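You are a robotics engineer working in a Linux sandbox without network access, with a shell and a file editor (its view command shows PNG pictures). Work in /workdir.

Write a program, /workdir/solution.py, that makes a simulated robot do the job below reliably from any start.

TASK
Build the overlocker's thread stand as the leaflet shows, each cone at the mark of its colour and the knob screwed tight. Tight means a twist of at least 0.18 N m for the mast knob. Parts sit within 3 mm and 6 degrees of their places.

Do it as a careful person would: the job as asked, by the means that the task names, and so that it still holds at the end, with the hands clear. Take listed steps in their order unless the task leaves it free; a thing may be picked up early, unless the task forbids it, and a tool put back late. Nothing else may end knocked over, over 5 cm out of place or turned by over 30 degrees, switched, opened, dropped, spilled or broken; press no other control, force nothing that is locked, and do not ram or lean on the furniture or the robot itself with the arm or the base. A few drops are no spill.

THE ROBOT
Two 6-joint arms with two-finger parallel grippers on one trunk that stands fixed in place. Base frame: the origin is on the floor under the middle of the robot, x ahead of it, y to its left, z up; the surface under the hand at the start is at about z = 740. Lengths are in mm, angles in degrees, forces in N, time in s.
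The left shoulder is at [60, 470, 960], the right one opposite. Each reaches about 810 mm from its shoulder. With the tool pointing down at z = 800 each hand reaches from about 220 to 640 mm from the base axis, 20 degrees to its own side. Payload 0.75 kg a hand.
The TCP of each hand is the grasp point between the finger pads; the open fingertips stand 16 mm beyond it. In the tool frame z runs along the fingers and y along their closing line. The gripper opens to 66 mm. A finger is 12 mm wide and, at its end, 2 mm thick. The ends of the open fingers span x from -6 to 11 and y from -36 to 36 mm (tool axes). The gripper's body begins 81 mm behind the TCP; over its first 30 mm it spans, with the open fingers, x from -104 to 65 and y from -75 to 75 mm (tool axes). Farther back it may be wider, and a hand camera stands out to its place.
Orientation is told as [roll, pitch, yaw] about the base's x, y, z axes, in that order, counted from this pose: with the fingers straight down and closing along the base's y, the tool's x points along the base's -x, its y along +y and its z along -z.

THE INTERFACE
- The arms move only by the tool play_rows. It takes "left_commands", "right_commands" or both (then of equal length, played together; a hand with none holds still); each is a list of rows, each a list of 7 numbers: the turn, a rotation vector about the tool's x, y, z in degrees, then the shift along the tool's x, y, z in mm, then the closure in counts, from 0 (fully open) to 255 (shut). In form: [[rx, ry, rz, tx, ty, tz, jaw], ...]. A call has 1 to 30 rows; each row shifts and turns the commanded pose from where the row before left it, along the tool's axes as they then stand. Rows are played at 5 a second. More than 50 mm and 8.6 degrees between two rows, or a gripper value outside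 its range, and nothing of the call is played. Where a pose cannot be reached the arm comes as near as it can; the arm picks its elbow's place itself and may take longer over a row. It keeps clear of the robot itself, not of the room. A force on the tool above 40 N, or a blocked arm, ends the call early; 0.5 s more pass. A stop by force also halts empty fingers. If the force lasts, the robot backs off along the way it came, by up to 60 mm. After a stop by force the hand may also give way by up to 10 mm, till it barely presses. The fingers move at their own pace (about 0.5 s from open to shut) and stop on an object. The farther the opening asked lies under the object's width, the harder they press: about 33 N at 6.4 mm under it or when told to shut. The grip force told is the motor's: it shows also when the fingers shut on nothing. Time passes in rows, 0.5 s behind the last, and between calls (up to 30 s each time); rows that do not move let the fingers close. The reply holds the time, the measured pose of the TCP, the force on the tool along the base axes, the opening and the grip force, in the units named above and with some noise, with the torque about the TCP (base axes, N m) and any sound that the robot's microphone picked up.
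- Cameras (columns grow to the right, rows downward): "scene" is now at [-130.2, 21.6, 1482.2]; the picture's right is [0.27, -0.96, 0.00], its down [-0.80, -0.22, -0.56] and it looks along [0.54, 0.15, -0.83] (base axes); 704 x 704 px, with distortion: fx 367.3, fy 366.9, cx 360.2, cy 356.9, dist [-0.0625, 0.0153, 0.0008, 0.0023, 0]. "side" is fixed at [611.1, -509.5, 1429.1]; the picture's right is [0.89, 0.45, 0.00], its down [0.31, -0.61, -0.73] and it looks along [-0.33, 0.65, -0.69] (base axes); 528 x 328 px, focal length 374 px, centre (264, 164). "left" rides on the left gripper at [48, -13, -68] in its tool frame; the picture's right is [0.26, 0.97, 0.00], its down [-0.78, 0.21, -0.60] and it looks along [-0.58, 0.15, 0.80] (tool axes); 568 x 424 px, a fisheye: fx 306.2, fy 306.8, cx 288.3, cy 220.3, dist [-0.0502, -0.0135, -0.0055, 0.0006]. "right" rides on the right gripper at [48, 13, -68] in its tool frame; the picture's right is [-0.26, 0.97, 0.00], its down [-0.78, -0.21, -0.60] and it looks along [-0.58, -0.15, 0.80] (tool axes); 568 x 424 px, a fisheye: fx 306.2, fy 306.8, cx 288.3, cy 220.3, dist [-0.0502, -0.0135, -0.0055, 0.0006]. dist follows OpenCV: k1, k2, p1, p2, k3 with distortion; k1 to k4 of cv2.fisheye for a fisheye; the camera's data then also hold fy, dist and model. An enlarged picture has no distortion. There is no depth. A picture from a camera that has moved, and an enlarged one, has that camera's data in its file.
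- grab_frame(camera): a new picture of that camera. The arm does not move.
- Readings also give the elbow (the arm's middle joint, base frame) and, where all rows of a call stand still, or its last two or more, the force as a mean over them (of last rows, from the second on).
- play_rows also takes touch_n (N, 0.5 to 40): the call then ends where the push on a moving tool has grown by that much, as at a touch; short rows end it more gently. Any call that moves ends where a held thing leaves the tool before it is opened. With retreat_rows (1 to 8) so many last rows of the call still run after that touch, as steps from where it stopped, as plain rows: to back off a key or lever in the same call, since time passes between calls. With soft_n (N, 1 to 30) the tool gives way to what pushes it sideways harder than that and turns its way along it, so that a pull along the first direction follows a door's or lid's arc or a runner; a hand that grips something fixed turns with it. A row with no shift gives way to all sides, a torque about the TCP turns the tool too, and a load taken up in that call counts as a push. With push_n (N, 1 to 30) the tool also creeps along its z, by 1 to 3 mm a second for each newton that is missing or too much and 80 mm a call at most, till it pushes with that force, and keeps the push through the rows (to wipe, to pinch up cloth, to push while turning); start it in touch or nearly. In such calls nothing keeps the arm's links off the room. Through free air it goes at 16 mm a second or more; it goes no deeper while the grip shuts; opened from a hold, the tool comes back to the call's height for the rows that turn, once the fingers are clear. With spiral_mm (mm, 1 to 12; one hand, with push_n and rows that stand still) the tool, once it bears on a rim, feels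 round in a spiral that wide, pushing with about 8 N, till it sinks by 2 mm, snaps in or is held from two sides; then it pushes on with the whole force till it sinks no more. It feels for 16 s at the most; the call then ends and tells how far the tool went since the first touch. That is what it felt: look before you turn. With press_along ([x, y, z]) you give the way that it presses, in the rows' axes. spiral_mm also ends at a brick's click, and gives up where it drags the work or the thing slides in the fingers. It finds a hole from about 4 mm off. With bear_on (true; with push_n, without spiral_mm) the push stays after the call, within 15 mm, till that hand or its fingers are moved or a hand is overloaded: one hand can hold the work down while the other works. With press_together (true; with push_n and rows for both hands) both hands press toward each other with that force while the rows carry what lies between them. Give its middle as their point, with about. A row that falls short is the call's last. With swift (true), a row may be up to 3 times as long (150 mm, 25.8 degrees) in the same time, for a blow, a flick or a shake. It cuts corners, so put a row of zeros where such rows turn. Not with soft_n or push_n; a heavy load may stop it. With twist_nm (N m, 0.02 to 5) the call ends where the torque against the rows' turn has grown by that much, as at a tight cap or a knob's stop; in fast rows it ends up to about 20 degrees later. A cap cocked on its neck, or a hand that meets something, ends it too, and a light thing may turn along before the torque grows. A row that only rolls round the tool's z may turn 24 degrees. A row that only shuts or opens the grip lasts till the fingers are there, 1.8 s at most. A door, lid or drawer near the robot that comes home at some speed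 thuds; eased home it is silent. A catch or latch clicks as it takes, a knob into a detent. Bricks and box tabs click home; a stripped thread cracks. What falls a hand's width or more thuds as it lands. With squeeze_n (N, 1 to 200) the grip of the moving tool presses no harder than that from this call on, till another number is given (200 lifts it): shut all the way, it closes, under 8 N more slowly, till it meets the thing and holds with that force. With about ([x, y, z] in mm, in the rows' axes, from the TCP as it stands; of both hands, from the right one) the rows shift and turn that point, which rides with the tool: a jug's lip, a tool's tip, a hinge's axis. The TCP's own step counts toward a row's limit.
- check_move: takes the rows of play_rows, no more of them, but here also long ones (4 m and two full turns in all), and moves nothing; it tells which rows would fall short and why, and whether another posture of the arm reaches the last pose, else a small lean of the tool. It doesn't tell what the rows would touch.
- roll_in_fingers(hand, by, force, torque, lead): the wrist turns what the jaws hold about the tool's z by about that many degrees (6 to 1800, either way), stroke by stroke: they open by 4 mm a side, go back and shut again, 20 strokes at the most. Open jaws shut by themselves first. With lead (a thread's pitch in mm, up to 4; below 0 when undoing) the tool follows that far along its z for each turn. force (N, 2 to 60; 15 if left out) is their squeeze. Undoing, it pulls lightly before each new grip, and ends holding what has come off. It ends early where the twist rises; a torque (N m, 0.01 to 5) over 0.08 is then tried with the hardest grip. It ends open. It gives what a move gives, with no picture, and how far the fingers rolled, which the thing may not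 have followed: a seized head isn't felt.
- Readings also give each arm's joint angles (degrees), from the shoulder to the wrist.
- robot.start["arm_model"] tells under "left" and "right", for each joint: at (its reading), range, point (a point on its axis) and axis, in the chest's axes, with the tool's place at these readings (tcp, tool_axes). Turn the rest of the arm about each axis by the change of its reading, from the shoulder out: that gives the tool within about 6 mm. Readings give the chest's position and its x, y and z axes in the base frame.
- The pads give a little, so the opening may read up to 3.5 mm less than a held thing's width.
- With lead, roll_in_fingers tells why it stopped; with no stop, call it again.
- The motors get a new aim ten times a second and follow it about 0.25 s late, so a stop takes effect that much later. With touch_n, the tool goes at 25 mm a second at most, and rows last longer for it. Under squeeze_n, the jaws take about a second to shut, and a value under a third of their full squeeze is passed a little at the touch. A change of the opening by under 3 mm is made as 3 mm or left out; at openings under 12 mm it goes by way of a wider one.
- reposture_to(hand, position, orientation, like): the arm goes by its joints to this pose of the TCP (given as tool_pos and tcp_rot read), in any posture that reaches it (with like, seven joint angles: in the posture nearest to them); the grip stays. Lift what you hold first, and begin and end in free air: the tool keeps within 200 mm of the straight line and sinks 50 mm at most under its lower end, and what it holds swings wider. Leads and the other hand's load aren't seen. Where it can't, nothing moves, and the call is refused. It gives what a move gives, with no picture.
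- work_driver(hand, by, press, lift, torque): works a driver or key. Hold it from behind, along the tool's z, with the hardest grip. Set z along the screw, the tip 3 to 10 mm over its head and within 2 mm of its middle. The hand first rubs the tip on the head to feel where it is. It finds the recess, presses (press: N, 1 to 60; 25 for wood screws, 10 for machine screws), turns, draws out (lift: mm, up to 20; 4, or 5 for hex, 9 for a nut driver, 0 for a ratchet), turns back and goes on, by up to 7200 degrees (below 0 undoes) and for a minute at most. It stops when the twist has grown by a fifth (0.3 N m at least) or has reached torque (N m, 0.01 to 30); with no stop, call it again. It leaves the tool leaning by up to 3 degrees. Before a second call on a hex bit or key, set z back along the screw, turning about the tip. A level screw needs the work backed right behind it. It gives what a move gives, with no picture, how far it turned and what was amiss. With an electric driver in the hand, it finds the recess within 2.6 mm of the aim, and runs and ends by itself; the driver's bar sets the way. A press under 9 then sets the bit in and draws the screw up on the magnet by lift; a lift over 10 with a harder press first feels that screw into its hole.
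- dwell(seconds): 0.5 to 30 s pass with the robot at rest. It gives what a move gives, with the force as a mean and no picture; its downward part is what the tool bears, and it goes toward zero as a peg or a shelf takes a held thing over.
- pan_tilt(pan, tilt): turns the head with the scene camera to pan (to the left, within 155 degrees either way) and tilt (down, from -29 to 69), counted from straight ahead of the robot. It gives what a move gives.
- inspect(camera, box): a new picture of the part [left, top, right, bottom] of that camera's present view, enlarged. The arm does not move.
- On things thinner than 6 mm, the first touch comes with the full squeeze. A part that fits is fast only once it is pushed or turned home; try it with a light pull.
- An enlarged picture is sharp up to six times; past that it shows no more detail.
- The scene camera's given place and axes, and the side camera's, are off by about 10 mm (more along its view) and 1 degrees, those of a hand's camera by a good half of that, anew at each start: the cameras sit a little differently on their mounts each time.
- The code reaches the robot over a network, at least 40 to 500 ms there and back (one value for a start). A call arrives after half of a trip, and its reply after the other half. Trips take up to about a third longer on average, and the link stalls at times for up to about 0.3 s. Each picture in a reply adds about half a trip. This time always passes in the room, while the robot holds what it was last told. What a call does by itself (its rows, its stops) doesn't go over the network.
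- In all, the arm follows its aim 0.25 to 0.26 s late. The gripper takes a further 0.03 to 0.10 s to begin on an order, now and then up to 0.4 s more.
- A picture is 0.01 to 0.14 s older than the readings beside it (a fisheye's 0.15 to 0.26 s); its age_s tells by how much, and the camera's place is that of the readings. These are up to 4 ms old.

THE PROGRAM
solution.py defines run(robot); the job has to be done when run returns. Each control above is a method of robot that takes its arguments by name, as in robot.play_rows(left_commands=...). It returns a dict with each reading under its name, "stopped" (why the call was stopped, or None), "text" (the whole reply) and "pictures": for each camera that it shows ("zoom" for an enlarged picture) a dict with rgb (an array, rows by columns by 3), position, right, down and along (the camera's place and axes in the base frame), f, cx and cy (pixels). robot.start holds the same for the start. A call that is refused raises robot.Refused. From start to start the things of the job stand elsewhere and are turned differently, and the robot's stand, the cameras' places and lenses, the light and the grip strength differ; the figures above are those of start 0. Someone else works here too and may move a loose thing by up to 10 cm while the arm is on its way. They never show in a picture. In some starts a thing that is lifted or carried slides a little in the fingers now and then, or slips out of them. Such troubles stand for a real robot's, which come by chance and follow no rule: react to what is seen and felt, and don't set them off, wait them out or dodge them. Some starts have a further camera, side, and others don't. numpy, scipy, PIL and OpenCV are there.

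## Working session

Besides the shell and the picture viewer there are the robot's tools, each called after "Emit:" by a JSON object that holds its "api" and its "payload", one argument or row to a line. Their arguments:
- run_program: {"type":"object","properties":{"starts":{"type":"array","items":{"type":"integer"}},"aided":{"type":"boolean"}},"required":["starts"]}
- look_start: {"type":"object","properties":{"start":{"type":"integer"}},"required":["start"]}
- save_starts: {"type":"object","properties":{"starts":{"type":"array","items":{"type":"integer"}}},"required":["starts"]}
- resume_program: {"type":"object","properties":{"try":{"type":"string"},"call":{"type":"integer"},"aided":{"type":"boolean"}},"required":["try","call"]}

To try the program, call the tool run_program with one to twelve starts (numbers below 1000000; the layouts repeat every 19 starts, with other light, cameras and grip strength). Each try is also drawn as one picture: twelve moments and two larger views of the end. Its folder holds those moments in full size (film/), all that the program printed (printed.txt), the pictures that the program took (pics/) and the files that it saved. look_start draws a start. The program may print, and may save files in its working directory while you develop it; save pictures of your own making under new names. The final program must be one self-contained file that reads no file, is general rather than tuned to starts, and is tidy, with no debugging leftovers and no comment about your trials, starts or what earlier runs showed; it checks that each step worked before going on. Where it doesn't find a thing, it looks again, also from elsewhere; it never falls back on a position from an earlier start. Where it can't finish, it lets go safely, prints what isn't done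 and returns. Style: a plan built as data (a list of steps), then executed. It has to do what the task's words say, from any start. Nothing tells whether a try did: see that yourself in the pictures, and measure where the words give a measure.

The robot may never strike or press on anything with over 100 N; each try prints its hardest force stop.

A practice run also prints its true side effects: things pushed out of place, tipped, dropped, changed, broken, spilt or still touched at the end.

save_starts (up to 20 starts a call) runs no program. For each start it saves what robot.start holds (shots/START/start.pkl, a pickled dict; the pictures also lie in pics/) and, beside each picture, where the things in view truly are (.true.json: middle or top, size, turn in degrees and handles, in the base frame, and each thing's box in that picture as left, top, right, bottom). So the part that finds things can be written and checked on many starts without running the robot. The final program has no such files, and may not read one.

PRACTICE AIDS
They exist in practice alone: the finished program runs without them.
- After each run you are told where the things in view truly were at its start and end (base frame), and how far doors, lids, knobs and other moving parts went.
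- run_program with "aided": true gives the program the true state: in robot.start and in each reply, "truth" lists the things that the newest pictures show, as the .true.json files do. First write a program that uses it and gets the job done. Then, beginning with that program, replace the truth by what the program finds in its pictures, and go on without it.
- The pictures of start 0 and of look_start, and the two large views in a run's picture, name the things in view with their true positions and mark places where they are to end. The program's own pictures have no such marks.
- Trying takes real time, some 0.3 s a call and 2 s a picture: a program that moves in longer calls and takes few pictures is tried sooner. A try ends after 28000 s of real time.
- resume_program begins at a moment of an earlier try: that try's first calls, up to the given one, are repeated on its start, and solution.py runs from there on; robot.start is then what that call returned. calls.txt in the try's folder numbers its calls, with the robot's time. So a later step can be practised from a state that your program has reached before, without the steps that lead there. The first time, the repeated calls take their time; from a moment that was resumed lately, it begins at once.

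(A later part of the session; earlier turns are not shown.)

```bash
cd /workdir; cat src/g_parts.py; cat dev/sub.py; cat dev/devrun.py; cat dev/devlog.py
```

```text
# ---------------------------------------------------------------- the parts

def grip(height, depth, tilt, offset=3.5):
    """The tool's pose on a part: its fingertips depth beyond the point at this height on the axis."""
    R = tool_turn(0, tilt)
    return pose(R, height * Z - R @ [offset, 0, 16 - depth])


def grips(holds, tilts, offset=3.5):
    return [grip(height, depth, tilt, offset) for (height, depth), tilt in product(holds, tilts)]


def both(*tilts):
    return [0] + [sign * tilt for tilt in tilts for sign in (1, -1)]


@dataclass(eq=False)
class Kind:
    """What a part looks like and how it is handled. The spare grips do for carrying it, not for fitting it."""

    name: str
    shape: object
    paint: np.ndarray
    leans: tuple
    grips: list
    spare: list
    turns: tuple
    squeeze: float
    colour: str = None

    def width(self, held):
        """How wide the part is between the fingertips."""
        if isinstance(self.shape, Prism):
            return 2 * self.shape.half[0]
        return 2 * self.shape.radius_at(np.clip(at(inv(held), 12 * Z)[2], 2, self.shape.height - 2))

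    def outline_in_hand(self, held, opening):
        """The outline from close by: the knob shows the rim of its top, and foam is squashed by the fingers."""
        if self.shape is KNOB:
            return lambda eye: np.vstack([KNOB.outline(eye), arc(KNOB.height * Z, KNOB.radius_at(KNOB.height), 24)])
        give = max(0, 1 - (opening + 2.2) / self.width(held)) if self.shape is PAD else 0
        squash = np.eye(9)
        squash[:6, :6] -= give * np.kron(np.eye(2), np.outer(held[1, :3], held[1, :3]))
        return lambda eye: self.shape.outline(eye) @ squash


SIGHT = 450.0
ALL_ROUND = tuple(range(0, 360, 15))
PAD_GRIPS = [grip(1.6 + 0.03 * abs(tilt), 0, tilt, 3.5 + 3 * np.sign(tilt))
             for tilt in (-20, -30, -10, 0, -40, 10, -50, 20, 30, 40, 50)]
PADS = Kind("foam pad", PAD, DARK, (0,), PAD_GRIPS[:6], PAD_GRIPS[6:], ALL_ROUND, 12)
INSERTS = Kind("centring insert", INSERT, BRIGHT, (0, 96, 180),
               grips([(19, 7)], both(10, 20, 30, 45, 60)), grips([(19, 7)], both(90, 120, 135)[1:]), ALL_ROUND, 20)
CONES = {colour: Kind(colour + " cone", cone_shape(tint), tint, (0, 96.5),
                      grips([(66, 7)], both(12, 25)) + grips([(54, 8)], both(40, 55, 70, 85)[1:]),
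                      grips([(54, 8)], both(100, 115, 130)[1:]), ALL_ROUND, 30, colour)
         for colour, tint in TINTS.items()}
MASTS = Kind("mast", MAST, ANY, (90,), grips([(148, 4), (128, 4)], (-60, -50, -70, -80, -90)),
             grips([(height, 3) for height in (100, 60, 180, 20)], (-90, -65, -115, -40, -140)), (0, 90, 180, 270), 200)
ACROSS = pose(rot(90 * Z))
BARS = Kind("guide bar", BAR, DARK, (0, 90), [ACROSS @ each for each in grips([(6, 4)], both(12, 24, 36))],
            [ACROSS @ shift(out * X) @ each for out in (35, -35, 90, -90, 122, -122)
             for each in grips([(6, 3)], np.sign(out) * np.array([0, -25, -50]))], (0, 180), 200)
KNOBS = Kind("knob", KNOB, TINTS["red"], (0, 90, 180), grips([(12, 8)], (0,), 0),
             grips([(12, 5)], both(15, 30, 45, 60, 90, 135)[1:]), ALL_ROUND, 200, "red")


@dataclass(eq=False)
class Part:
    """A part at the pose T, which sure pictures in a row have borne out, or held by an arm.

    sought counts the looks since it was last sure, and failed lists the poses of the tool
    in which an attempt to take it up came to nothing.
    """

    kind: Kind
    T: np.ndarray = None
    sure: int = 0
    placed: bool = False
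    holder: Arm = None
    held: np.ndarray = None
    sought: int = 0
    failed: tuple = ()

    @property
    def shape(self):
        return self.kind.shape

    @property
    def middle(self):
        return at(self.T, self.shape.middle)


def ground_level(scene, points, supports=GROUND):
    """The height of the table, the board, the base or a rest under each point."""
    local = at(inv(scene.stand), points)[..., None, :2]
    centres, halves = supports.boxes[:, 0], supports.boxes[:, 1]
    over = (np.abs(local - centres[:, :2]) < halves[:, :2]).all(-1)
    return scene.stand[2, 3] + np.where(over, (centres + halves)[:, 2], TABLE_TOP).max(-1)


def laid(scene, shape, R, middle):
    """The pose of a part, turned by R, that rests on the ground under this middle."""
    T = pose(R, middle - R @ shape.middle)
    points = at(T, shape.hull)
    return shift((ground_level(scene, points) - points[:, 2]).max() * Z) @ T


def straddles(scene, shape, T):
    """Whether a part lies over an edge of the ground."""
    return np.ptp(ground_level(scene, at(T, shape.hull))) > 0


def on_table(scene, points):
    x, y, _ = np.moveaxis(at(inv(scene.stand), points), -1, 0)
    return (x > -280) & (x < np.where(np.abs(y) < 235, 135, 330)) & (np.abs(y) < 590)


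def looks_like(view, white, kind, T):
    """Whether the picture has the part's colour where the part would be."""
    points = at(T, kind.shape.hull)
    points = points.mean(0) + 0.8 * (points - points.mean(0))
    inside = view.silhouette(points) & (view.depth > size(points.mean(0) - view.eye) - kind.shape.height / 2)
    around = view.silhouette(at(T, kind.shape.hull), 9) & ~view.silhouette(at(T, kind.shape.hull), 3)
    if inside.sum() < 30 or not around.any():
        return False
    hue, chroma = hue_and_chroma(view.rgb[inside] / white)
    if kind.colour:
        return np.mean((np.abs(wrap(hue - HUES[kind.colour])) < 24) & (chroma > 0.15)) > 0.25
    grey = np.median(view.rgb[inside].mean(1))
    if kind.paint is DARK:
        return np.median(chroma) < 0.3 and grey < 0.8 * np.percentile(view.rgb[around].mean(1), 70)
    return np.median(chroma) < 0.3 and grey > 0.35 * np.percentile(view.rgb[::4, ::4], 90)


def fit_resting(scene, view, kind, T, doubt, loose=False):
    """Fits a part that rests near the pose T, at most doubt off it."""
    middle = at(T, kind.shape.middle)
    lean, rise = (12, 4) if loose or straddles(scene, kind.shape, T) else (1.5, 1.5)
    noise = max(0.8 if isinstance(kind.shape, Prism) else 0.5, 0.25 * view.scale(middle))
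    seen = fit([view], kind.shape.outline, T, (lean, lean, 10, doubt, doubt, rise),
               max(3.5, doubt * view.scale(middle)), shift(middle), noise)
    if kind is MASTS and abs(seen.T[2, 2]) < 0.5:
        seen.T = seen.T @ pose(rot(wrap(heading(seen.T[2]), 90) * Z))
    return seen


def overhead(scene, view, height, step):
    """The table from above at a height over the board, the places of its cells, and which of them count."""
    corner = scene.stand[:2, 3] - [290, 600]
    picture, places = top_view(view, scene.stand[2, 3] + BOARD_TOP + height, corner,
                               (int(630 / step), int(1200 / step)), step)
    near = np.linalg.norm(places - view.eye, axis=-1) < SIGHT
    return picture, places, view.shows(places) & on_table(scene, places) & near


def blob_guesses(scene, view, kind):
    """For each spot that stands out in a round part's colour, the ways in which the part may rest there."""
    shape = kind.shape
    picture, places, valid = overhead(scene, view, min(0.8 * shape.height, 35), 3.0)
    stain, weight = np.log(picture + 8) @ kind.paint.astype(np.float32), valid.astype(np.float32)
    narrow, wide = [cv2.GaussianBlur(stain * weight, (0, 0), blur) / (cv2.GaussianBlur(weight, (0, 0), blur) + 1e-3)
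                    for blur in (shape.radius / 7, shape.radius / 2)]
    response = (narrow - wide) * cv2.erode(weight, np.ones((5, 5)))
    peaks = (response > (0.07 if kind.colour else 0.04)) & (response == cv2.dilate(response, np.ones((11, 11))))
    for place in places[peaks][np.argsort(-response[peaks])][:4 if kind.colour else 14]:
        guesses = []
        for lean in kind.leans:
            height = shape.radius if lean % 180 else 0.75 * shape.height
            middle = view.on_level(view.project(place), ground_level(scene, place) + height)[0]
            turns = [rot(yaw * Z) @ rot(lean * Y) for yaw in (ALL_ROUND if lean % 180 else (0,))]
            if not lean and straddles(scene, shape, shift(middle)):
                turns += [rot(16 * scene.stand[:3, :3] @ level(yaw)) for yaw in (0, 90, 180, 270)]
            reach, step = (12 + shape.height / 3.5, 3) if not lean % 180 else (6 + shape.height / 8, 3)
            guesses += [(laid(scene, shape, R, middle), grid(*[span(reach, step)] * 2, (0,))) for R in turns]
        yield guesses


def along_x(kind):
    """The ways in which a long part can lie along the x axis."""
    if kind is MASTS:
        return [rot(flip * Z) @ rot(90 * Y) for flip in (0, 180)]
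    return [rot(90 * Z) @ rot(lean * Y) for lean in kind.leans]


def on_rests(scene, kind):
    """The poses of a long part on the pairs of rests."""
    turns = [rot(90 * Z) @ R for R in along_x(kind)[:1 + (kind is MASTS)]]
    return [scene.stand @ pose(R, (x, 0, RESTS.height + 6) - R @ kind.shape.middle)
            for x in np.unique(RESTS.boxes[:, 0, 0]) for R in turns]


def line_guesses(scene, view, kind):
    """For each pair of rests and each long straight edge, the ways in which a long part may lie there."""
    for T, y in product(on_rests(scene, kind), span(12, 6)):
        yield [(shift(y * Y) @ T, grid(span(6, 1.5), span(2, 2), (0,)))]
    picture, places, valid = overhead(scene, view, 18, 1.0)
    grey = np.clip(picture.mean(2) * 150 / np.median(view.rgb), 0, 255).astype(np.uint8)
    found = cv2.createLineSegmentDetector(quant=1.0).detect(grey)[0]
    ends = [] if found is None else np.clip(found.reshape(-1, 2, 2), 0, np.subtract(grey.shape[::-1], 1))
    lines = [(b - a, (a + b).astype(int) // 2) for a, b in ends if 30 < size(b - a) < 290]
    lines = [(way, cell) for way, cell in lines if valid[cell[1], cell[0]]]
    for way, cell in sorted(lines, key=lambda found: -size(found[0]))[:24]:
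        reach = kind.shape.half.max() - size(way) / 2 + 12
        turn = rot(heading(way[::-1]) * Z)
        yield [(shift(rise * Z) @ laid(scene, kind.shape, turn @ R, places[cell[1], cell[0]]),
                grid(span(max(reach, 12), 3), span(16, 2), (0,)) @ turn.T) for R in along_x(kind) for rise in (0, 10)]


def supported(scene, shape, T):
    """Whether a part in this pose touches the ground or the rests, without sinking into them."""
    points = at(T, shape.hull)
    under = np.maximum(ground_level(scene, points), ground_level(scene, points, RESTS))
    return abs((points[:, 2] - under).min()) < 5


def merit(seen):
    """How far a sighting is to be believed; a part with a short outline or on its side less so."""
    return seen.score + 0.03 * seen.T[2, 2] - 2 / max(seen.count, 1)


def vacant(scene, shape, T):
    """Whether a part in this pose would keep out of the things that are known."""
    points = at(T, shape.middle + 0.9 * (shape.skin - shape.middle))
    things = scene.fixtures() + [(part.shape, part.T) for part in scene.known() if part.sure]
    return room(as_balls(points), things) > -2.5


def search(scene, view, white, kind):
    """The parts of a kind that a view shows and that are not yet known, best first."""
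    found = []
    for guesses in (blob_guesses if isinstance(kind.shape, Lathe) else line_guesses)(scene, view, kind):
        rough = sorted((best_shift(view, kind.shape.outline, T, shifts) for T, shifts in guesses), key=merit)
        rough = [guess for guess in rough if guess.score > 0.2 and supported(scene, kind.shape, guess.T)]
        found += [fit_resting(scene, view, kind, guess.T, 4) for guess in rough[-3:]]
    for seen in sorted(found, key=merit, reverse=True):
        if (convincing(scene, kind, seen) and whole(view, kind, seen) and vacant(scene, kind.shape, seen.T)
                and looks_like(view, white, kind, seen.T)):
            yield seen


def convincing(scene, kind, seen):
    """Whether a fit is good enough for a new find; shadows and the edges of the ground look much like the mast."""
    if kind is not MASTS:
        return merit(seen) > 0.8
    stations = at(seen.T, np.outer((40, 100, 160), Z))[:, None] + 16 * ring(8)
    return merit(seen) > 0.88 and not np.ptp(ground_level(scene, stations), axis=1).all()


def whole(view, kind, seen, share=0.7):
    """Whether most of the part's outline is in sight."""
    return seen.count >= share * len(kind.shape.outline(at(inv(seen.T), view.eye)))


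def sub(p,a,b):
    p='/workdir/src/'+p; s=open(p).read(); assert s.count(a)==1,(p,s.count(a),a); open(p,'w').write(s.replace(a,b))
def between(p,a,z,b):
    """replaces from a up to (not including) z"""
    p='/workdir/src/'+p; s=open(p).read(); i=s.index(a); j=s.index(z,i) if z else len(s); open(p,'w').write(s[:i]+b+s[j:])
import sys; sys.path.insert(0,"/workdir/dev")
def run(robot):
    import harness
    harness.run(robot,globals())
"""Development logging: wraps the program's functions and writes notes and overlays."""
import numpy as np, pickle, time, cv2, os, functools
np.set_printoptions(linewidth=200,suppress=True,precision=1)
class Log:
    def __init__(s,c,G): s.c,s.G=c,G; s.f=open('notes.txt','w'); s.n=0; s.pics=[]; s.t=0; s.calls=0; os.makedirs('ov',exist_ok=True)
    def note(s,*a):
        s.t=max(a_.reply['time'] for a_ in s.c.arms)
        s.f.write(f'{s.t:.0f} '+' '.join(f'{x:.2f}' if isinstance(x,(float,np.floating)) else str(x) for x in a)+'\n'); s.f.flush()
    def close(s):
        s.note('cpu',time.process_time()); s.f.close()
def attach(c,G):
    D=Log(c,G); at,inv,gap=G['at'],G['inv'],G['gap']
    def overlay(view,shape,T,name):
        im=np.clip(view.rgb*min(2,150/np.median(view.rgb)),0,255).astype(np.uint8).copy()
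        P=at(T,shape(at(inv(T),view.eye))[:,:3])
        for u,o in zip(view.project(P),view.shows(P)):
            if np.abs(u).max()<3000: cv2.circle(im,tuple(map(int,u.round())),1,(255,0,255) if o else (0,255,255),-1)
        cv2.imwrite(f'ov/{D.n:03d}_{name}.jpg',im[:,:,::-1])
    D.overlay=overlay
    def wrap(cls,name,after=None,before=None):
        if not hasattr(cls,name): return
        f=getattr(cls,name)
        @functools.wraps(f)
        def g(*a,**k):
            b=before(*a,**k) if before else None
            try: r=f(*a,**k)
            except G['Setback'] as e:
                if not getattr(e,'told',0): D.note('!!',name,e); e.told=1
                raise
            if after: after(r,b,*a,**k)
            return r
        setattr(cls,name,g)
    D.wrap=wrap
    Cell,Arm,Handler=G['Cell'],G['Arm'],G['Handler']
    def pic(r,b,c,arm,*a,**k):
        D.n+=1; D.view=r; D.arm=arm
    wrap(Cell,'picture',pic)
    wrap(Cell,'base_has_slid',lambda r,b,c,*a:r and D.note('PRINT SLID',gap(np.eye(4),c.scene.slid)))
    # keep the raw pictures and the state that goes with them
    V=G['View']; vi=V.__init__
    def vinit(s,picture,*a,**k): vi(s,picture,*a,**k); s.raw=picture
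    V.__init__=vinit
    def keep(tag,arm):
        sc=c.scene
        pickle.dump(dict(tag=tag,raw=D.view.raw,side=arm.side,q=arm.q,width=arm.width,offsets=arm.offsets,mount=arm.mount,white=c.whites.get(arm),stand=sc.stand,colours=sc.colours,
          parts=[(p.kind.name,p.T,p.sure,p.placed,p.holder is not None,p.held) for p in sc.parts]),open(f'ov/{D.n:03d}.pkl','wb'))
    pickle.dump({k:v for k,v in c.robot.start.items() if k!='truth'},open('ov/start.pkl','wb'))
    of=G['fit']
    def fit(views,shape,T,*a,**k):
        r=of(views,shape,T,*a,**k); D.fits.append((r,shape,T)); del D.fits[:-30]; return r
    D.fits=[]; G['fit']=fit
    def obs(r,b,c,arm,target=None):
        keep('observe',arm)
        ch=[f"{p.kind.name}:{'found' if p.sure else 'LOST'}{at(inv(c.scene.stand),p.middle).round()}/{G['angle'](p.T[:3,2],G['Z']):.0f}" for p,(s,T) in zip(c.scene.parts,b) if bool(p.sure)!=bool(s) or (T is not None and np.abs(T-p.T)[:3,3].max()>6)]
        D.note('observe',D.n,arm.side,*ch,*(['target',gap(b[c.scene.parts.index(target)][1],target.T)] if target else []))
        if target: c.mask(arm,r,target); overlay(r,target.shape.outline,target.T,'target')
    wrap(Cell,'observe',obs,lambda c,*a,**k:[(p.sure,p.T) for p in c.scene.parts])
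    def meas(r,b,h,arm,*a,**k):
        p=arm.load; keep('measure',arm); fs=D.fits[:3]; st=D.fits[-1]
        D.note('measure',D.n,p.kind.name,'w',arm.width,'moved',np.r_[G['rotvec'](p.held[:3,:3]@b[:3,:3].T),p.held[:3,3]-b[:3,3]],'scores',[f'{f[0].score:.2f}/{f[0].count}' for f in fs],'stand',f'{st[0].score:.2f}/{st[0].count}',gap(st[2],st[0].T)[3:],'at',(inv(c.scene.stand)@arm.T@p.held)[:3,3])
        c.mask(arm,D.view,p); overlay(D.view,p.kind.outline_in_hand(p.held,arm.width),arm.T@p.held,'held')
    def bmeas(h,arm,*a,**k): D.fits.clear(); return arm.load.held
    wrap(Handler,'measure',meas,bmeas)
    def slide(r,b,arm,goal,step=30,*a,**k):
        if step!=25: D.note('    slide',step,'by',round(float(np.linalg.norm(goal[:3,3]-b[:3,3]))),'err',arm.T[:3,3]-goal[:3,3],'q',(10*(arm.joints-arm.ik(goal,False))).round().astype(int),'F',arm.force.round().astype(int))
    wrap(Arm,'slide',slide,lambda arm,*a,**k:arm.T)
    def sight(r,b,h,arm,part,T,*a):
        keep('sight',arm); D.note('sight',D.n,part.kind.name,f'{r.score:.2f}/{r.count}',gap(T,r.T)); overlay(D.view,part.shape.outline,r.T,'placed')
    wrap(G['Fitter'],'sight',sight)
    wrap(G['Fitter'],'confirm',lambda r,b,h,part,*a:D.note('confirm',r,part.kind.name))
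    wrap(Arm,'roll',lambda r,b,arm,to,step,**k:D.note('    roll',to,step,'q5',arm.q[5],'Tz',arm.reply[arm.side+'_ft_torque'][2]) if step<20 else None)
    wrap(G['Fitter'],'choose',lambda r,b,h,loose,step:D.note('NO PLAN',(inv(c.scene.stand)@loose[0].T)[:3].T.ravel()) if not r else D.note('PLAN',step.kind.name,step.y,r[1].side,'from',at(inv(c.scene.stand),r[0].middle).round(),'tilt',round(G['angle'](r[2].grip[:3,2],-G['Z'])),r[2].grip[:3,3].round(),round(r[2].opening),None if r[3] is None else (inv(c.scene.stand)@r[3])[:3,2:].T.round(1).ravel()))
    wrap(Handler,'reach',lambda r,b,h,arm,part,*a:r or D.note('picked',r,part.kind.name))
    wrap(Handler,'take',lambda r,b,h,arm,part,*a:D.note('picked',True,part.kind.name,'w',arm.width,'grip',arm.grip))
    wrap(Handler,'drag',lambda r,b,h,part:D.note('DRAG',part.middle-b),lambda h,part:part.middle)
    def play(r,b,arm,*a,**k):
        if r: D.note('STOP',arm.side,r)
        if 'short' in arm.reply['text'] or 'sound' in arm.reply['text'].lower() or 'heard' in arm.reply['text']: D.note('TEXT',[l for l in arm.reply['text'].split('\n') if 'short' in l or 'sound' in l.lower() or 'heard' in l])
    wrap(Arm,'play',play)
    for n in ('hover','mate','set_down','carry'): wrap(Handler,n)
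    return D
```

```bash
cd /workdir; cat src/f_scene.py; grep -n "strict" src/*.py; grep -n "picture(" src/*.py; cat dev/t47.py
```

```text
# ---------------------------------------------------------------- the scene

FAR = 40.0


class Scene:
    """Where the stand and the parts are, and how much room that leaves."""

    def __init__(self, stand, colours):
        self.stand, self.colours, self.parts = stand, colours, []
        self.slid = np.eye(4)

    @property
    def base(self):
        """The pose of the stand's base, which may have slid on the board."""
        return self.stand @ self.slid

    def move_to(self, stand):
        """Takes a better estimate of the stand's pose; the parts go along."""
        for part in self.known():
            part.T = stand @ inv(self.stand) @ part.T
        self.stand = stand

    def fixtures(self):
        return [(POSTS, self.base), (RESTS, self.stand), (WALL, self.stand), (LEAFLET, self.stand @ LEAFLET_POSE), *ROBOT]

    def known(self, but=None):
        return [part for part in self.parts if part.T is not None and not part.holder and part is not but]

    def things(self, but=None):
        return self.fixtures() + [(part.shape, part.T) for part in self.known(but)]

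    def ground(self):
        return [(GROUND, self.stand)]


def room(balls, things):
    """How far each set of balls (x, y, z, radius) keeps off the things, up to FAR."""
    centres, radii = balls[..., :3], balls[..., 3]
    least = np.full(radii.shape, FAR)
    low, high = centres.reshape(-1, 3).min(0), centres.reshape(-1, 3).max(0)
    for shape, T in things:
        middle = at(T, shape.middle)
        if size(middle - np.clip(middle, low, high)) < size(shape.half) + radii.max() + FAR:
            local = at(inv(T), centres)
            near = (np.abs(local - shape.middle) - shape.half).max(-1) < radii + FAR
            least[near] = np.minimum(least[near], shape.distance(local[near]) - radii[near])
    return least.min(-1)


def tool_turn(yaw, tilt=0):
    """The tool pointing down, turned by yaw and leant about its closing line, away from its camera."""
    return rot(yaw * Z) @ rot((180 - tilt) * Y)


def strain(arm, q):
    """How awkward a posture is."""
    return (max(0, 55 - q[2]) / 12) ** 2 + (max(0, 40 - q[4]) / 12) ** 2 + (q[3] / 80) ** 2 + (q[5] / 150) ** 2


def raised(arm, q, lift):
    """The posture with the tool as it is but higher, and drawn in as far as the reach needs."""
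    _, wrist, T = arm.skeleton(q)
    reach = wrist + lift * Z - arm.shoulder
    reach[:2] *= min(1, np.sqrt(max(570 ** 2 - reach[2] ** 2, 1)) / size(reach[:2]))
    higher = arm.ik(shift(arm.shoulder + reach - wrist) @ T)
    return higher if higher is not None and np.abs(higher - q).max() < 90 else q - [0, lift / 8, 0, 0, 0, 0]


def route(scene, arm, goal, margin=30.0):
    """The lowest way to a posture, as a list of postures, that keeps well clear of everything between its ends."""
    gripper, things = gripper_balls(max(arm.width, arm.opening)), scene.things() + scene.ground()
    if arm.load:
        gripper = np.vstack([gripper, as_balls(at(arm.load.held, arm.load.shape.skin))])

    def clear(postures):
        return room(np.array([arm.balls(q, gripper) for q in postures]), things)

    def places(postures):
        return np.array([arm.fk(q)[:3, 3] for q in postures])

    ends = [arm.joints, goal]
    tight, ways = clear(ends) - 2, []
    for lifts in sorted(product((0, 35, 70, 120, 180, 250), repeat=2), key=sum):
        stops = [ends[0], *[raised(arm, q, lift) for q, lift in zip(ends, lifts) if lift], goal]
        postures = [q for a, b in zip(stops, stops[1:]) for q in arm.sweep(a, b, 14)]
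        away, free = np.linalg.norm(places(postures)[:, None] - places(ends), axis=-1), clear(postures)
        lack = np.maximum(np.minimum((tight + 0.3 * away).min(1), margin) - free, 0)
        if free.min() >= min(*tight, 5):
            ways.append((lack @ lack + sum(lifts) / 3, stops[1:]))
        if ways and min(cost for cost, _ in ways) <= sum(lifts) / 3:
            break
    if not ways:
        raise Setback(f"the {arm.side} arm has no clear way")
    return min(ways, key=lambda way: way[0])[1]


def vantage(scene, arm, target, distance, tried=(), floor=0):
    """A posture from which the hand's camera sees a point, turned unlike those tried; or None."""
    sight = arm.mount[:3, :3] @ unit([0, -0.27, 1])
    gripper, things = gripper_balls(OPEN), scene.things() + scene.ground()
    options = []
    for yaw, tilt in grid(range(0, 360, 20), (-25, -10, 5, 20, 35)):
        R = tool_turn(yaw, tilt)
        T = pose(R, target - R @ (distance * sight + arm.mount[:3, 3]))
        q = arm.ik(T)
        if q is not None and T[2, 3] > floor:
            alike = sum(6 * np.exp(-(size(gap(T, arm.fk(other))[:3]) / 55) ** 2) for other in tried)
            travel = np.abs(q - arm.joints).max() / 120
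            options.append((strain(arm, q) + (angle(R @ sight, -Z) / 28) ** 2 + alike + travel, q))
    for _, q in sorted(options, key=lambda option: option[0]):
        if room(arm.balls(q, gripper), things) > 25:
            return q
    return None


src/d_arm.py:44:        self.q = self.ik(pose(R, reply[self.side + "_tool_pos"]), strict=False)
src/d_arm.py:62:    def ik(self, T, strict=True):
src/d_arm.py:66:        if strict and cosine > 0.975:
src/d_arm.py:77:        return q if not strict or (within and q[4] > 18) else None
src/d_arm.py:169:            q = self.ik(between(T, goal, k / count), strict=k == count)
src/h_cell.py:47:            arm.q = arm.ik(view.told @ inv(arm.told_mount), strict=False)
src/i_handling.py:161:        self.cell.move(arm, arm.ik(planned @ shift(-BACK * Z), strict=False), OPEN)
src/i_handling.py:169:        balls = np.array([arm.balls(arm.ik(tool @ shift(-back * Z), strict=False), gripper_balls(hold.opening))
src/i_handling.py:301:        free = room(arm.balls(arm.ik(tool, strict=False), gripper_balls(arm.width)), self.scene.ground())
src/j_job.py:108:        over = arm.ik(shift(28 * Z) @ self.place(step) @ KNOBS.grips[0], strict=False)
src/h_cell.py:39:    def picture(self, arm, box=None):
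src/h_cell.py:86:        view = self.picture(arm)
src/h_cell.py:152:            sightings += self.sight_stand(arm, self.picture(arm), (40, 6, 3)[min(sightings, 2)])
src/h_cell.py:171:        scene, view = self.scene, self.picture(arm)
src/i_handling.py:231:        view = cell.picture(arm)
src/j_job.py:161:            view = self.cell.picture(arm)
import re,glob,numpy as np,sys
rows=[]
for d in sorted(sum((glob.glob('/workdir/runs/'+p+'*') for p in sys.argv[1:]),[])):
    run=d.split('/')[-1]; cur=None
    for l in open(d+'/notes.txt'):
        m=re.match(r'\d+ PLAN foam pad (\S+) (\w+) from \[.*?\] tilt (\d+) \[ *(\S+) +(\S+) +(\S+)\] \d+ (None)?',l)
        if m: cur=dict(run=run,y=float(m[1]),side=m[2],tilt=int(m[3]),off=float(m[4]),direct=bool(m[7]),z=[],w=0,at=[],ok=0); rows.append(cur)
        elif ' PLAN ' in l: cur=None
        if cur is None: continue
        m=re.match(r'\d+ measure \d+ foam pad w (\S+) .* at \[(.*?)\]',l)
        if m:
            p=np.array(m[2].split(),float); cur['w']=cur['w'] or float(m[1])
            if 55<p[2]<71.5: cur['at'].append(p-[0,cur['y'],0])
        if 'confirm True' in l: cur['ok']=1
R=[r for r in rows if r['at']]
for key,f in (('side',lambda r:r['side']),('w',lambda r:int(r['w']//2*2)),('tilt',lambda r:(r['side'],r['tilt']))):
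    for v in sorted({f(r) for r in R}):
        S=[r for r in R if f(r)==v]; n=np.array([len(r['at']) for r in S])
        print(key,v,'n',len(S),'first-try',round(np.mean((n==1)&[r['ok'] for r in S]),2),'mean tries',n.mean().round(1),'failed',sum(not r['ok'] for r in S),'z of success',np.round(np.mean([r['at'][-1][2] for r in S if r['ok']] or [0]),1))
for s in('left','right'):
    A=np.array([r['at'][-1] for r in R if r['ok'] and r['side']==s]); print(s,'success at',A.mean(0).round(1),A.std(0).round(1))
```

```bash
cd /workdir/dev; python3 t47.py 026 027; ls ../runs | tail -30; cat harness.py; grep -n "PAD\b" ../src/c_shapes.py; sed -n 95,194p ../src/c_shapes.py
```

```text
side left n 46 first-try 0.78 mean tries 1.3 failed 1 z of success 62.2
side right n 18 first-try 0.22 mean tries 4.4 failed 7 z of success 62.1
w 40 n 39 first-try 0.69 mean tries 1.6 failed 2 z of success 62.4
w 42 n 25 first-try 0.52 mean tries 3.1 failed 6 z of success 61.7
tilt ('left', 0) n 6 first-try 0.67 mean tries 1.3 failed 0 z of success 61.4
tilt ('left', 10) n 5 first-try 0.8 mean tries 1.2 failed 0 z of success 62.5
tilt ('left', 20) n 21 first-try 0.86 mean tries 1.2 failed 0 z of success 62.3
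tilt ('left', 30) n 9 first-try 0.78 mean tries 1.3 failed 0 z of success 62.2
tilt ('left', 40) n 5 first-try 0.6 mean tries 2.0 failed 1 z of success 62.6
tilt ('right', 10) n 1 first-try 0.0 mean tries 2.0 failed 0 z of success 62.5
tilt ('right', 20) n 3 first-try 0.33 mean tries 4.3 failed 2 z of success 62.9
tilt ('right', 30) n 12 first-try 0.25 mean tries 4.0 failed 4 z of success 62.0
tilt ('right', 40) n 2 first-try 0.0 mean tries 8.5 failed 1 z of success 61.8
left success at [-0.4  0.3 62.2] [1.3 0.5 1.1]
right success at [-0.1 -0.1 62.1] [0.5 0.5 1.1]
024_start160
024_start163
024_start165
024_start167
025_start1000
025_start1001
025_start1002
025_start1003
025_start1004
025_start1005
025_start1006
025_start1007
025_start1008
025_start1009
025_start1010
025_start1011
026_start1010
026_start174
027_start175
027_start176
027_start177
027_start178
027_start179
027_start180
027_start181
027_start182
027_start183
027_start184
027_start185
027_start186
"""Development run: the job with logging and checkpoints. /workdir/dev/opts.py sets RESUME, STOP, HOOK."""
import pickle, os, types, traceback, numpy as np, devlog
class Counter:
    def __init__(s,robot,n): s.robot,s.n,s.start,s.Refused=robot,n,robot.start,robot.Refused; s.truth=None; s.log=open('texts.txt','w'); s.tl=open('truth.txt','w'); s.last={}
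    def __getattr__(s,name):
        f=getattr(s.robot,name)
        def g(**k):
            s.n+=1; r=f(**k)
            if 'truth' in r and r['truth']:
                s.truth=r['truth']; now={(t['name'],tuple(t['centre']),t.get('tilt',0)) for t in s.truth}
                new=[t for t in now if t not in s.last]; s.last.update({t:1 for t in new})
                if new: s.tl.write(f"#{s.n} t={r.get('time')} "+' '.join(f"{n.split()[-2][:3]}.{n.split()[-1]}{[int(x) for x in c]}/{t}" for n,c,t in sorted(new))+'\n'); s.tl.flush()
            if 'text' in r and name!='grab_frame': s.log.write(f"#{s.n} {name} {[(a,b) for a,b in k.items() if 'commands' not in a]} {r['text'][:0]}{[l for l in r['text'].split(chr(10)) if not l.startswith(('left_','right_','chest','head'))]}\n"); s.log.flush()
            return r
        return g
def dump(c,robot,k):
    arms=[{n:v for n,v in a.__dict__.items() if n not in ('robot','load','reply')}|{'reply':{n:v for n,v in a.reply.items() if n!='pictures'}} for a in c.arms]
    cal=c.calibration; i=c.arms.index
    S=dict(n=robot.n,k=k,arms=arms,start={n:v for n,v in robot.start.items() if n!='truth'},whites=[c.whites.get(a) for a in c.arms],stand=c.scene.stand,slid=c.scene.slid,colours=c.scene.colours,
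      cal=dict(guess=cal.guess,stand=cal.stand,x=cal.x,sightings=[(i(s[0]),*s[1:]) for s in cal.sightings]),
      parts=[{n:v for n,v in p.__dict__.items() if n not in('kind','holder')}|{'kind':p.kind.name} for p in c.scene.parts])
    pickle.dump(S,open(f'ck{k:02d}.pkl','wb'))
def load(path,robot,G):
    S=pickle.load(open(path,'rb')); robot.start=S['start']; robot.n=S['n']; c=G['Cell'](robot)
    for a,d,w in zip(c.arms,S['arms'],S['whites']): a.__dict__.update(d); c.whites[a]=w
    c.scene=G['Scene'](S['stand'],S['colours']); c.scene.slid=S.get('slid',np.eye(4)); cal=c.calibration=G['Calibration'](c.arms,S['stand'])
    cal.__dict__.update(S['cal']); cal.sightings=[(c.arms[s[0]],*s[1:]) for s in cal.sightings]
    K={k.name:k for k in G['STOCK']}
    for d in S['parts']:
        p=G['Part'](K[d['kind']]); p.__dict__.update({n:v for n,v in d.items() if n!='kind'}); c.scene.parts.append(p)
    return c,S['k']
def sabotage(c,D,G,O,robot):
    """lets go of loads in mid-travel, to practise the recovery"""
    left=dict(O['DROP']); rng=np.random.default_rng(O['SEED']+int(abs(c.arms[0].shoulder.sum()+robot.start['left_tool_pos'][0])*100)); F=G['Arm'].follow
    def follow(arm,path,opening=None,learn=True,**k):
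        key=arm.load and arm.load.kind.name.split()[-1]
        if key and left.get(key,0)>0 and len(path)>5 and not learn and not k and np.linalg.norm(arm.fk(path[-1])[:3,3]-arm.T[:3,3])>70 and arm.fk(path[-1])[2,3]>arm.T[2,3]+20:
            left[key]-=1; n=int(rng.integers(2,len(path)-1)); F(arm,path[:n],None,False); F(arm,path[n:n+2],min(66,arm.width+14),False); arm.rest(0,3)
            D.note('DROPPED',key,n,'of',len(path),'call',robot.n); arm.forget_aim(); return 'dropped'
        return F(arm,path,opening,learn,**k)
    G['Arm'].follow=follow
def run(robot,G):
    O=dict(RESUME=None,STOP=99,SKIP=(),HOOK=None,DROP={},SEED=0); exec(open('/workdir/dev/opts.py').read(),O)
    robot=Counter(robot,0); k0=0
    if O['RESUME']: c,k0=load('/workdir/runs/'+O['RESUME'],robot,G)
    else: c=G['Cell'](robot)
    D=devlog.attach(c,G); G['print']=lambda *a:D.note('PRINT',*a)
    sabotage(c,D,G,O,robot)
    try:
        if not O['RESUME']: c.prepare(G['STOCK'])
        h=G['Fitter'](c); plan=G['plan_for'](c.scene.colours)
        try:
            for k,step in enumerate(plan):
                if k<k0 or k in O['SKIP']: continue
                dump(c,robot,k); D.note('STEP',k,'call',robot.n)
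                if k>=O['STOP']: break
                try: h.perform(step)
                except G['Setback'] as e:
                    if not O['DROP'] or k>=12: raise
                    D.note('GAVE UP',e); print(k,e); h.clear_hands()
                    lost=[p for p in c.scene.parts if p.kind is step.kind and not p.placed]
                    c.scene.parts.remove(min(lost,key=lambda p:p.sure))
            else: dump(c,robot,15); D.note('STEP',15,'call',robot.n)
        except G['Setback'] as e: D.note('GAVE UP',e); print(e)
        if O['HOOK']: O['HOOK'](c,h,D,G,robot,plan)
        else: h.clear_hands()
    except G['Setback'] as e: D.note('GAVE UP',e); print(e)
    except Exception: D.note(traceback.format_exc()); print(traceback.format_exc()[-600:])
    finally: D.close()
153:PAD = Lathe(ANY, [(0, 26, ANY), (1, 27, ANY), (8, 27, ANY), (9, 26, ANY)], [(3.4, DARK)] * 2)
TINTS = {"yellow": np.array([0.5, 0.3, -0.8]), "green": np.array([-0.45, 0.8, -0.35]),
         "red": np.array([0.8, -0.4, -0.4]), "blue": np.array([-0.6, -0.2, 0.8])}

BASE = Prism([((0, 0, -7), (47, 162, 7))])
GROUND = Prism([(BOARD_CENTRE - 20 * Z, (*BOARD_HALF, 20)), ((0, 0, TABLE_TOP - 200), (900, 1500, 200)), *BASE.boxes])
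POSTS = Prism([((0, 0, SOCKET_TOP / 2), (11.5, 11.5, SOCKET_TOP / 2))]
              + [((0, y, SPINDLE_TOP / 2), (3, 3, SPINDLE_TOP / 2)) for y in SPINDLES])
RESTS = Prism([((x, y, BOARD_TOP + 5), (16, 6, 5)) for x in (-105, -177) for y in (-70, 70)])
WALL = Prism([((0, 835, 400), (900, 200, 500))])
LEAFLET, LEAFLET_POSE = Prism([((40, 0, 160), (40, 235, 160))]), pose(rot(18 * Y), (115, 0, TABLE_TOP))

# The robot's own platform, and the foot and the turret of an arm that stands on it.
PLATFORM = Prism([((-20, 0, 822), (199, 640, 15))])
FOOT, TURRET = [Lathe(ANY, [(0, r, ANY), (height, r, ANY)], []) for r, height in ((118, 53), (60, 180))]
ROBOT = [(PLATFORM, np.eye(4))] + [(shape, shift((60, y, 837))) for shape in (FOOT, TURRET) for y in (470, -470)]


def far_edges(eye, rim):
    """Those points of a level rim that are seen across the face within."""
    return rim[(unit(eye - rim[:, :3]) * np.cross(Z, rim[:, 3:6])).sum(1) > -0.03]


def base_outline(eye, colours):
    """The marks, the socket, the spindles and the far edges of the base."""
    pieces = [rectangle(SOCKET_TOP * Z, (6.4, 6.4), (5, 5), DARK),
              rectangle(SOCKET_TOP * Z, (11.35, 11.35), (4, 4), BRIGHT),
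              far_edges(eye, rectangle(-0.6 * Z, (46.8, 161.7), (8, 30), BRIGHT, 14.2, 3))]
    for y, mark, colour in zip(SPINDLES, MARKS, colours):
        pieces += [rectangle(mark, (4.85, 16), (0, 6), TINTS[colour] + DARK, 4.85, 3),
                   flanks(eye, y * Y, (15, 2.95), (SPINDLE_TOP - 3, 2.95), 5),
                   arc(y * Y + (SPINDLE_TOP - 1) * Z, 2.7, 3, ANY, heading(eye - y * Y) + 120, 120)]
    return np.vstack(pieces)


def stand_outline(eye, colours, slid=np.eye(4)):
    """The base, which may have slid from its first place, and the far edges of the board."""
    base = base_outline(at(inv(slid), eye), colours)
    board = far_edges(eye, rectangle(BOARD_CENTRE, BOARD_HALF, (12, 24), np.array([-0.7, -0.3, 0])))
    return np.vstack([np.c_[at(slid, base[:, :3]), base[:, 3:6] @ slid[:3, :3].T, base[:, 6:]], board])


def cone_shape(tint):
    return Lathe(ANY, [(0, 26.3, ANY), (10, 26.3, tint), (15.5, 28.5, tint), (90, 20, tint), (96, 13.7, ANY),
                       (105, 12.1, ANY)], [(24, ANY), (9.7, DARK)])


def mast_details(eye):
    tenon = box_outline(eye, 195 * Z, np.array([4, 4, 5.0]))
    return np.vstack([*[tenon[np.abs(tenon[:, 5]) > 0.5]] * 2, flanks(eye, np.zeros(3), (202, 2.6), (212, 2.6), 8)])


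def bar_details(eye):
    if eye[2] < 12:
        return np.zeros((0, 9))
    eyelets = [arc(y * Y + 12.3 * Z, r, 10, contrast) for y in SPINDLES for r, contrast in ((5.3, BRIGHT), (2.5, DARK))]
    return np.vstack(eyelets)


PAD = Lathe(ANY, [(0, 26, ANY), (1, 27, ANY), (8, 27, ANY), (9, 26, ANY)], [(3.4, DARK)] * 2)
INSERT = Lathe(ANY, [(0, 21.5, ANY), (38.5, 17.5, ANY), (40, 16.55, BRIGHT)], [(3.55, DARK)] * 2)
KNOB = Lathe(TINTS["red"], [(z, r, TINTS["red"]) for z, r in ((0, 9), (6, 14.6), (18, 14.6), (20, 12.7))],
             [(3, DARK)])
MAST = Prism([((0, 0, 96), (6, 6, 94)), ((0, 0, 201.5), (4, 4, 11.5))], ANY, mast_details)
BAR = Prism([((0, 0, 6), (10, 135, 6))], DARK, bar_details)

# The gripper, in the tool's frame. A finger's sections are (z, least x, most x, inner y, outer y).
OPEN = 66.0
FINGER = np.array([(16, -1.5, 8.5, 0, 2), (0, -7.5, 12.5, 1.3, 8), (-20, -15.5, 17.5, 3.3, 17.5),
                   (-40, -23.5, 26, 5.5, 25.5), (-50, -26, 29, 6, 28), (-73, -19, 21, 7, 28)])
BODY = np.vstack([np.c_[grid((-7, 9), span(65, 13), (-86,)), np.full(22, 15)],
                  [(53, -13, -81, 13), (53, 13, -81, 13), (34, 0, -85, 10), (-30, 0, -97, 14),
                   (-55, 0, -122, 22), (-86, 0, -116, 32), (-5, 0, -120, 32), (0, 0, -160, 42)]])


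def finger_points(width, side):
    heights = np.linspace(16, -73, 16)
    sections = np.array([np.interp(-heights, -FINGER[:, 0], column) for column in FINGER[:, 1:].T]).T
    return np.vstack([grid(np.linspace(x0, x1, int((x1 - x0) / 9) + 2), side * (width / 2 + np.array(ys)), (z,))
                      for z, (x0, x1, *ys) in zip(heights, sections)])


def as_balls(points):
    return np.c_[points, np.zeros(len(points))]


def gripper_balls(width):
    """The gripper as balls (x, y, z, radius)."""
    return np.vstack([as_balls(finger_points(width, side)) for side in (1, -1)] + [BODY])


def finger_outline(width):
    pieces = []
    for side in (1, -1):
        edge = np.array([[14.1, 14.8, -14], [8.5, 0.3, 16], [-1.5, -0.1, 15], [-15.8, 4.0, -24]])
        edge = ((edge + width / 2 * Y) * [1, side, 1])[::side]
        pieces += [line(a, b, count, DARK, margin)
                   for a, b, count, margin in zip(edge, edge[1:], (10, 5, 10), (0.12, 0.25, 0.12))]
    return np.vstack(pieces)
```

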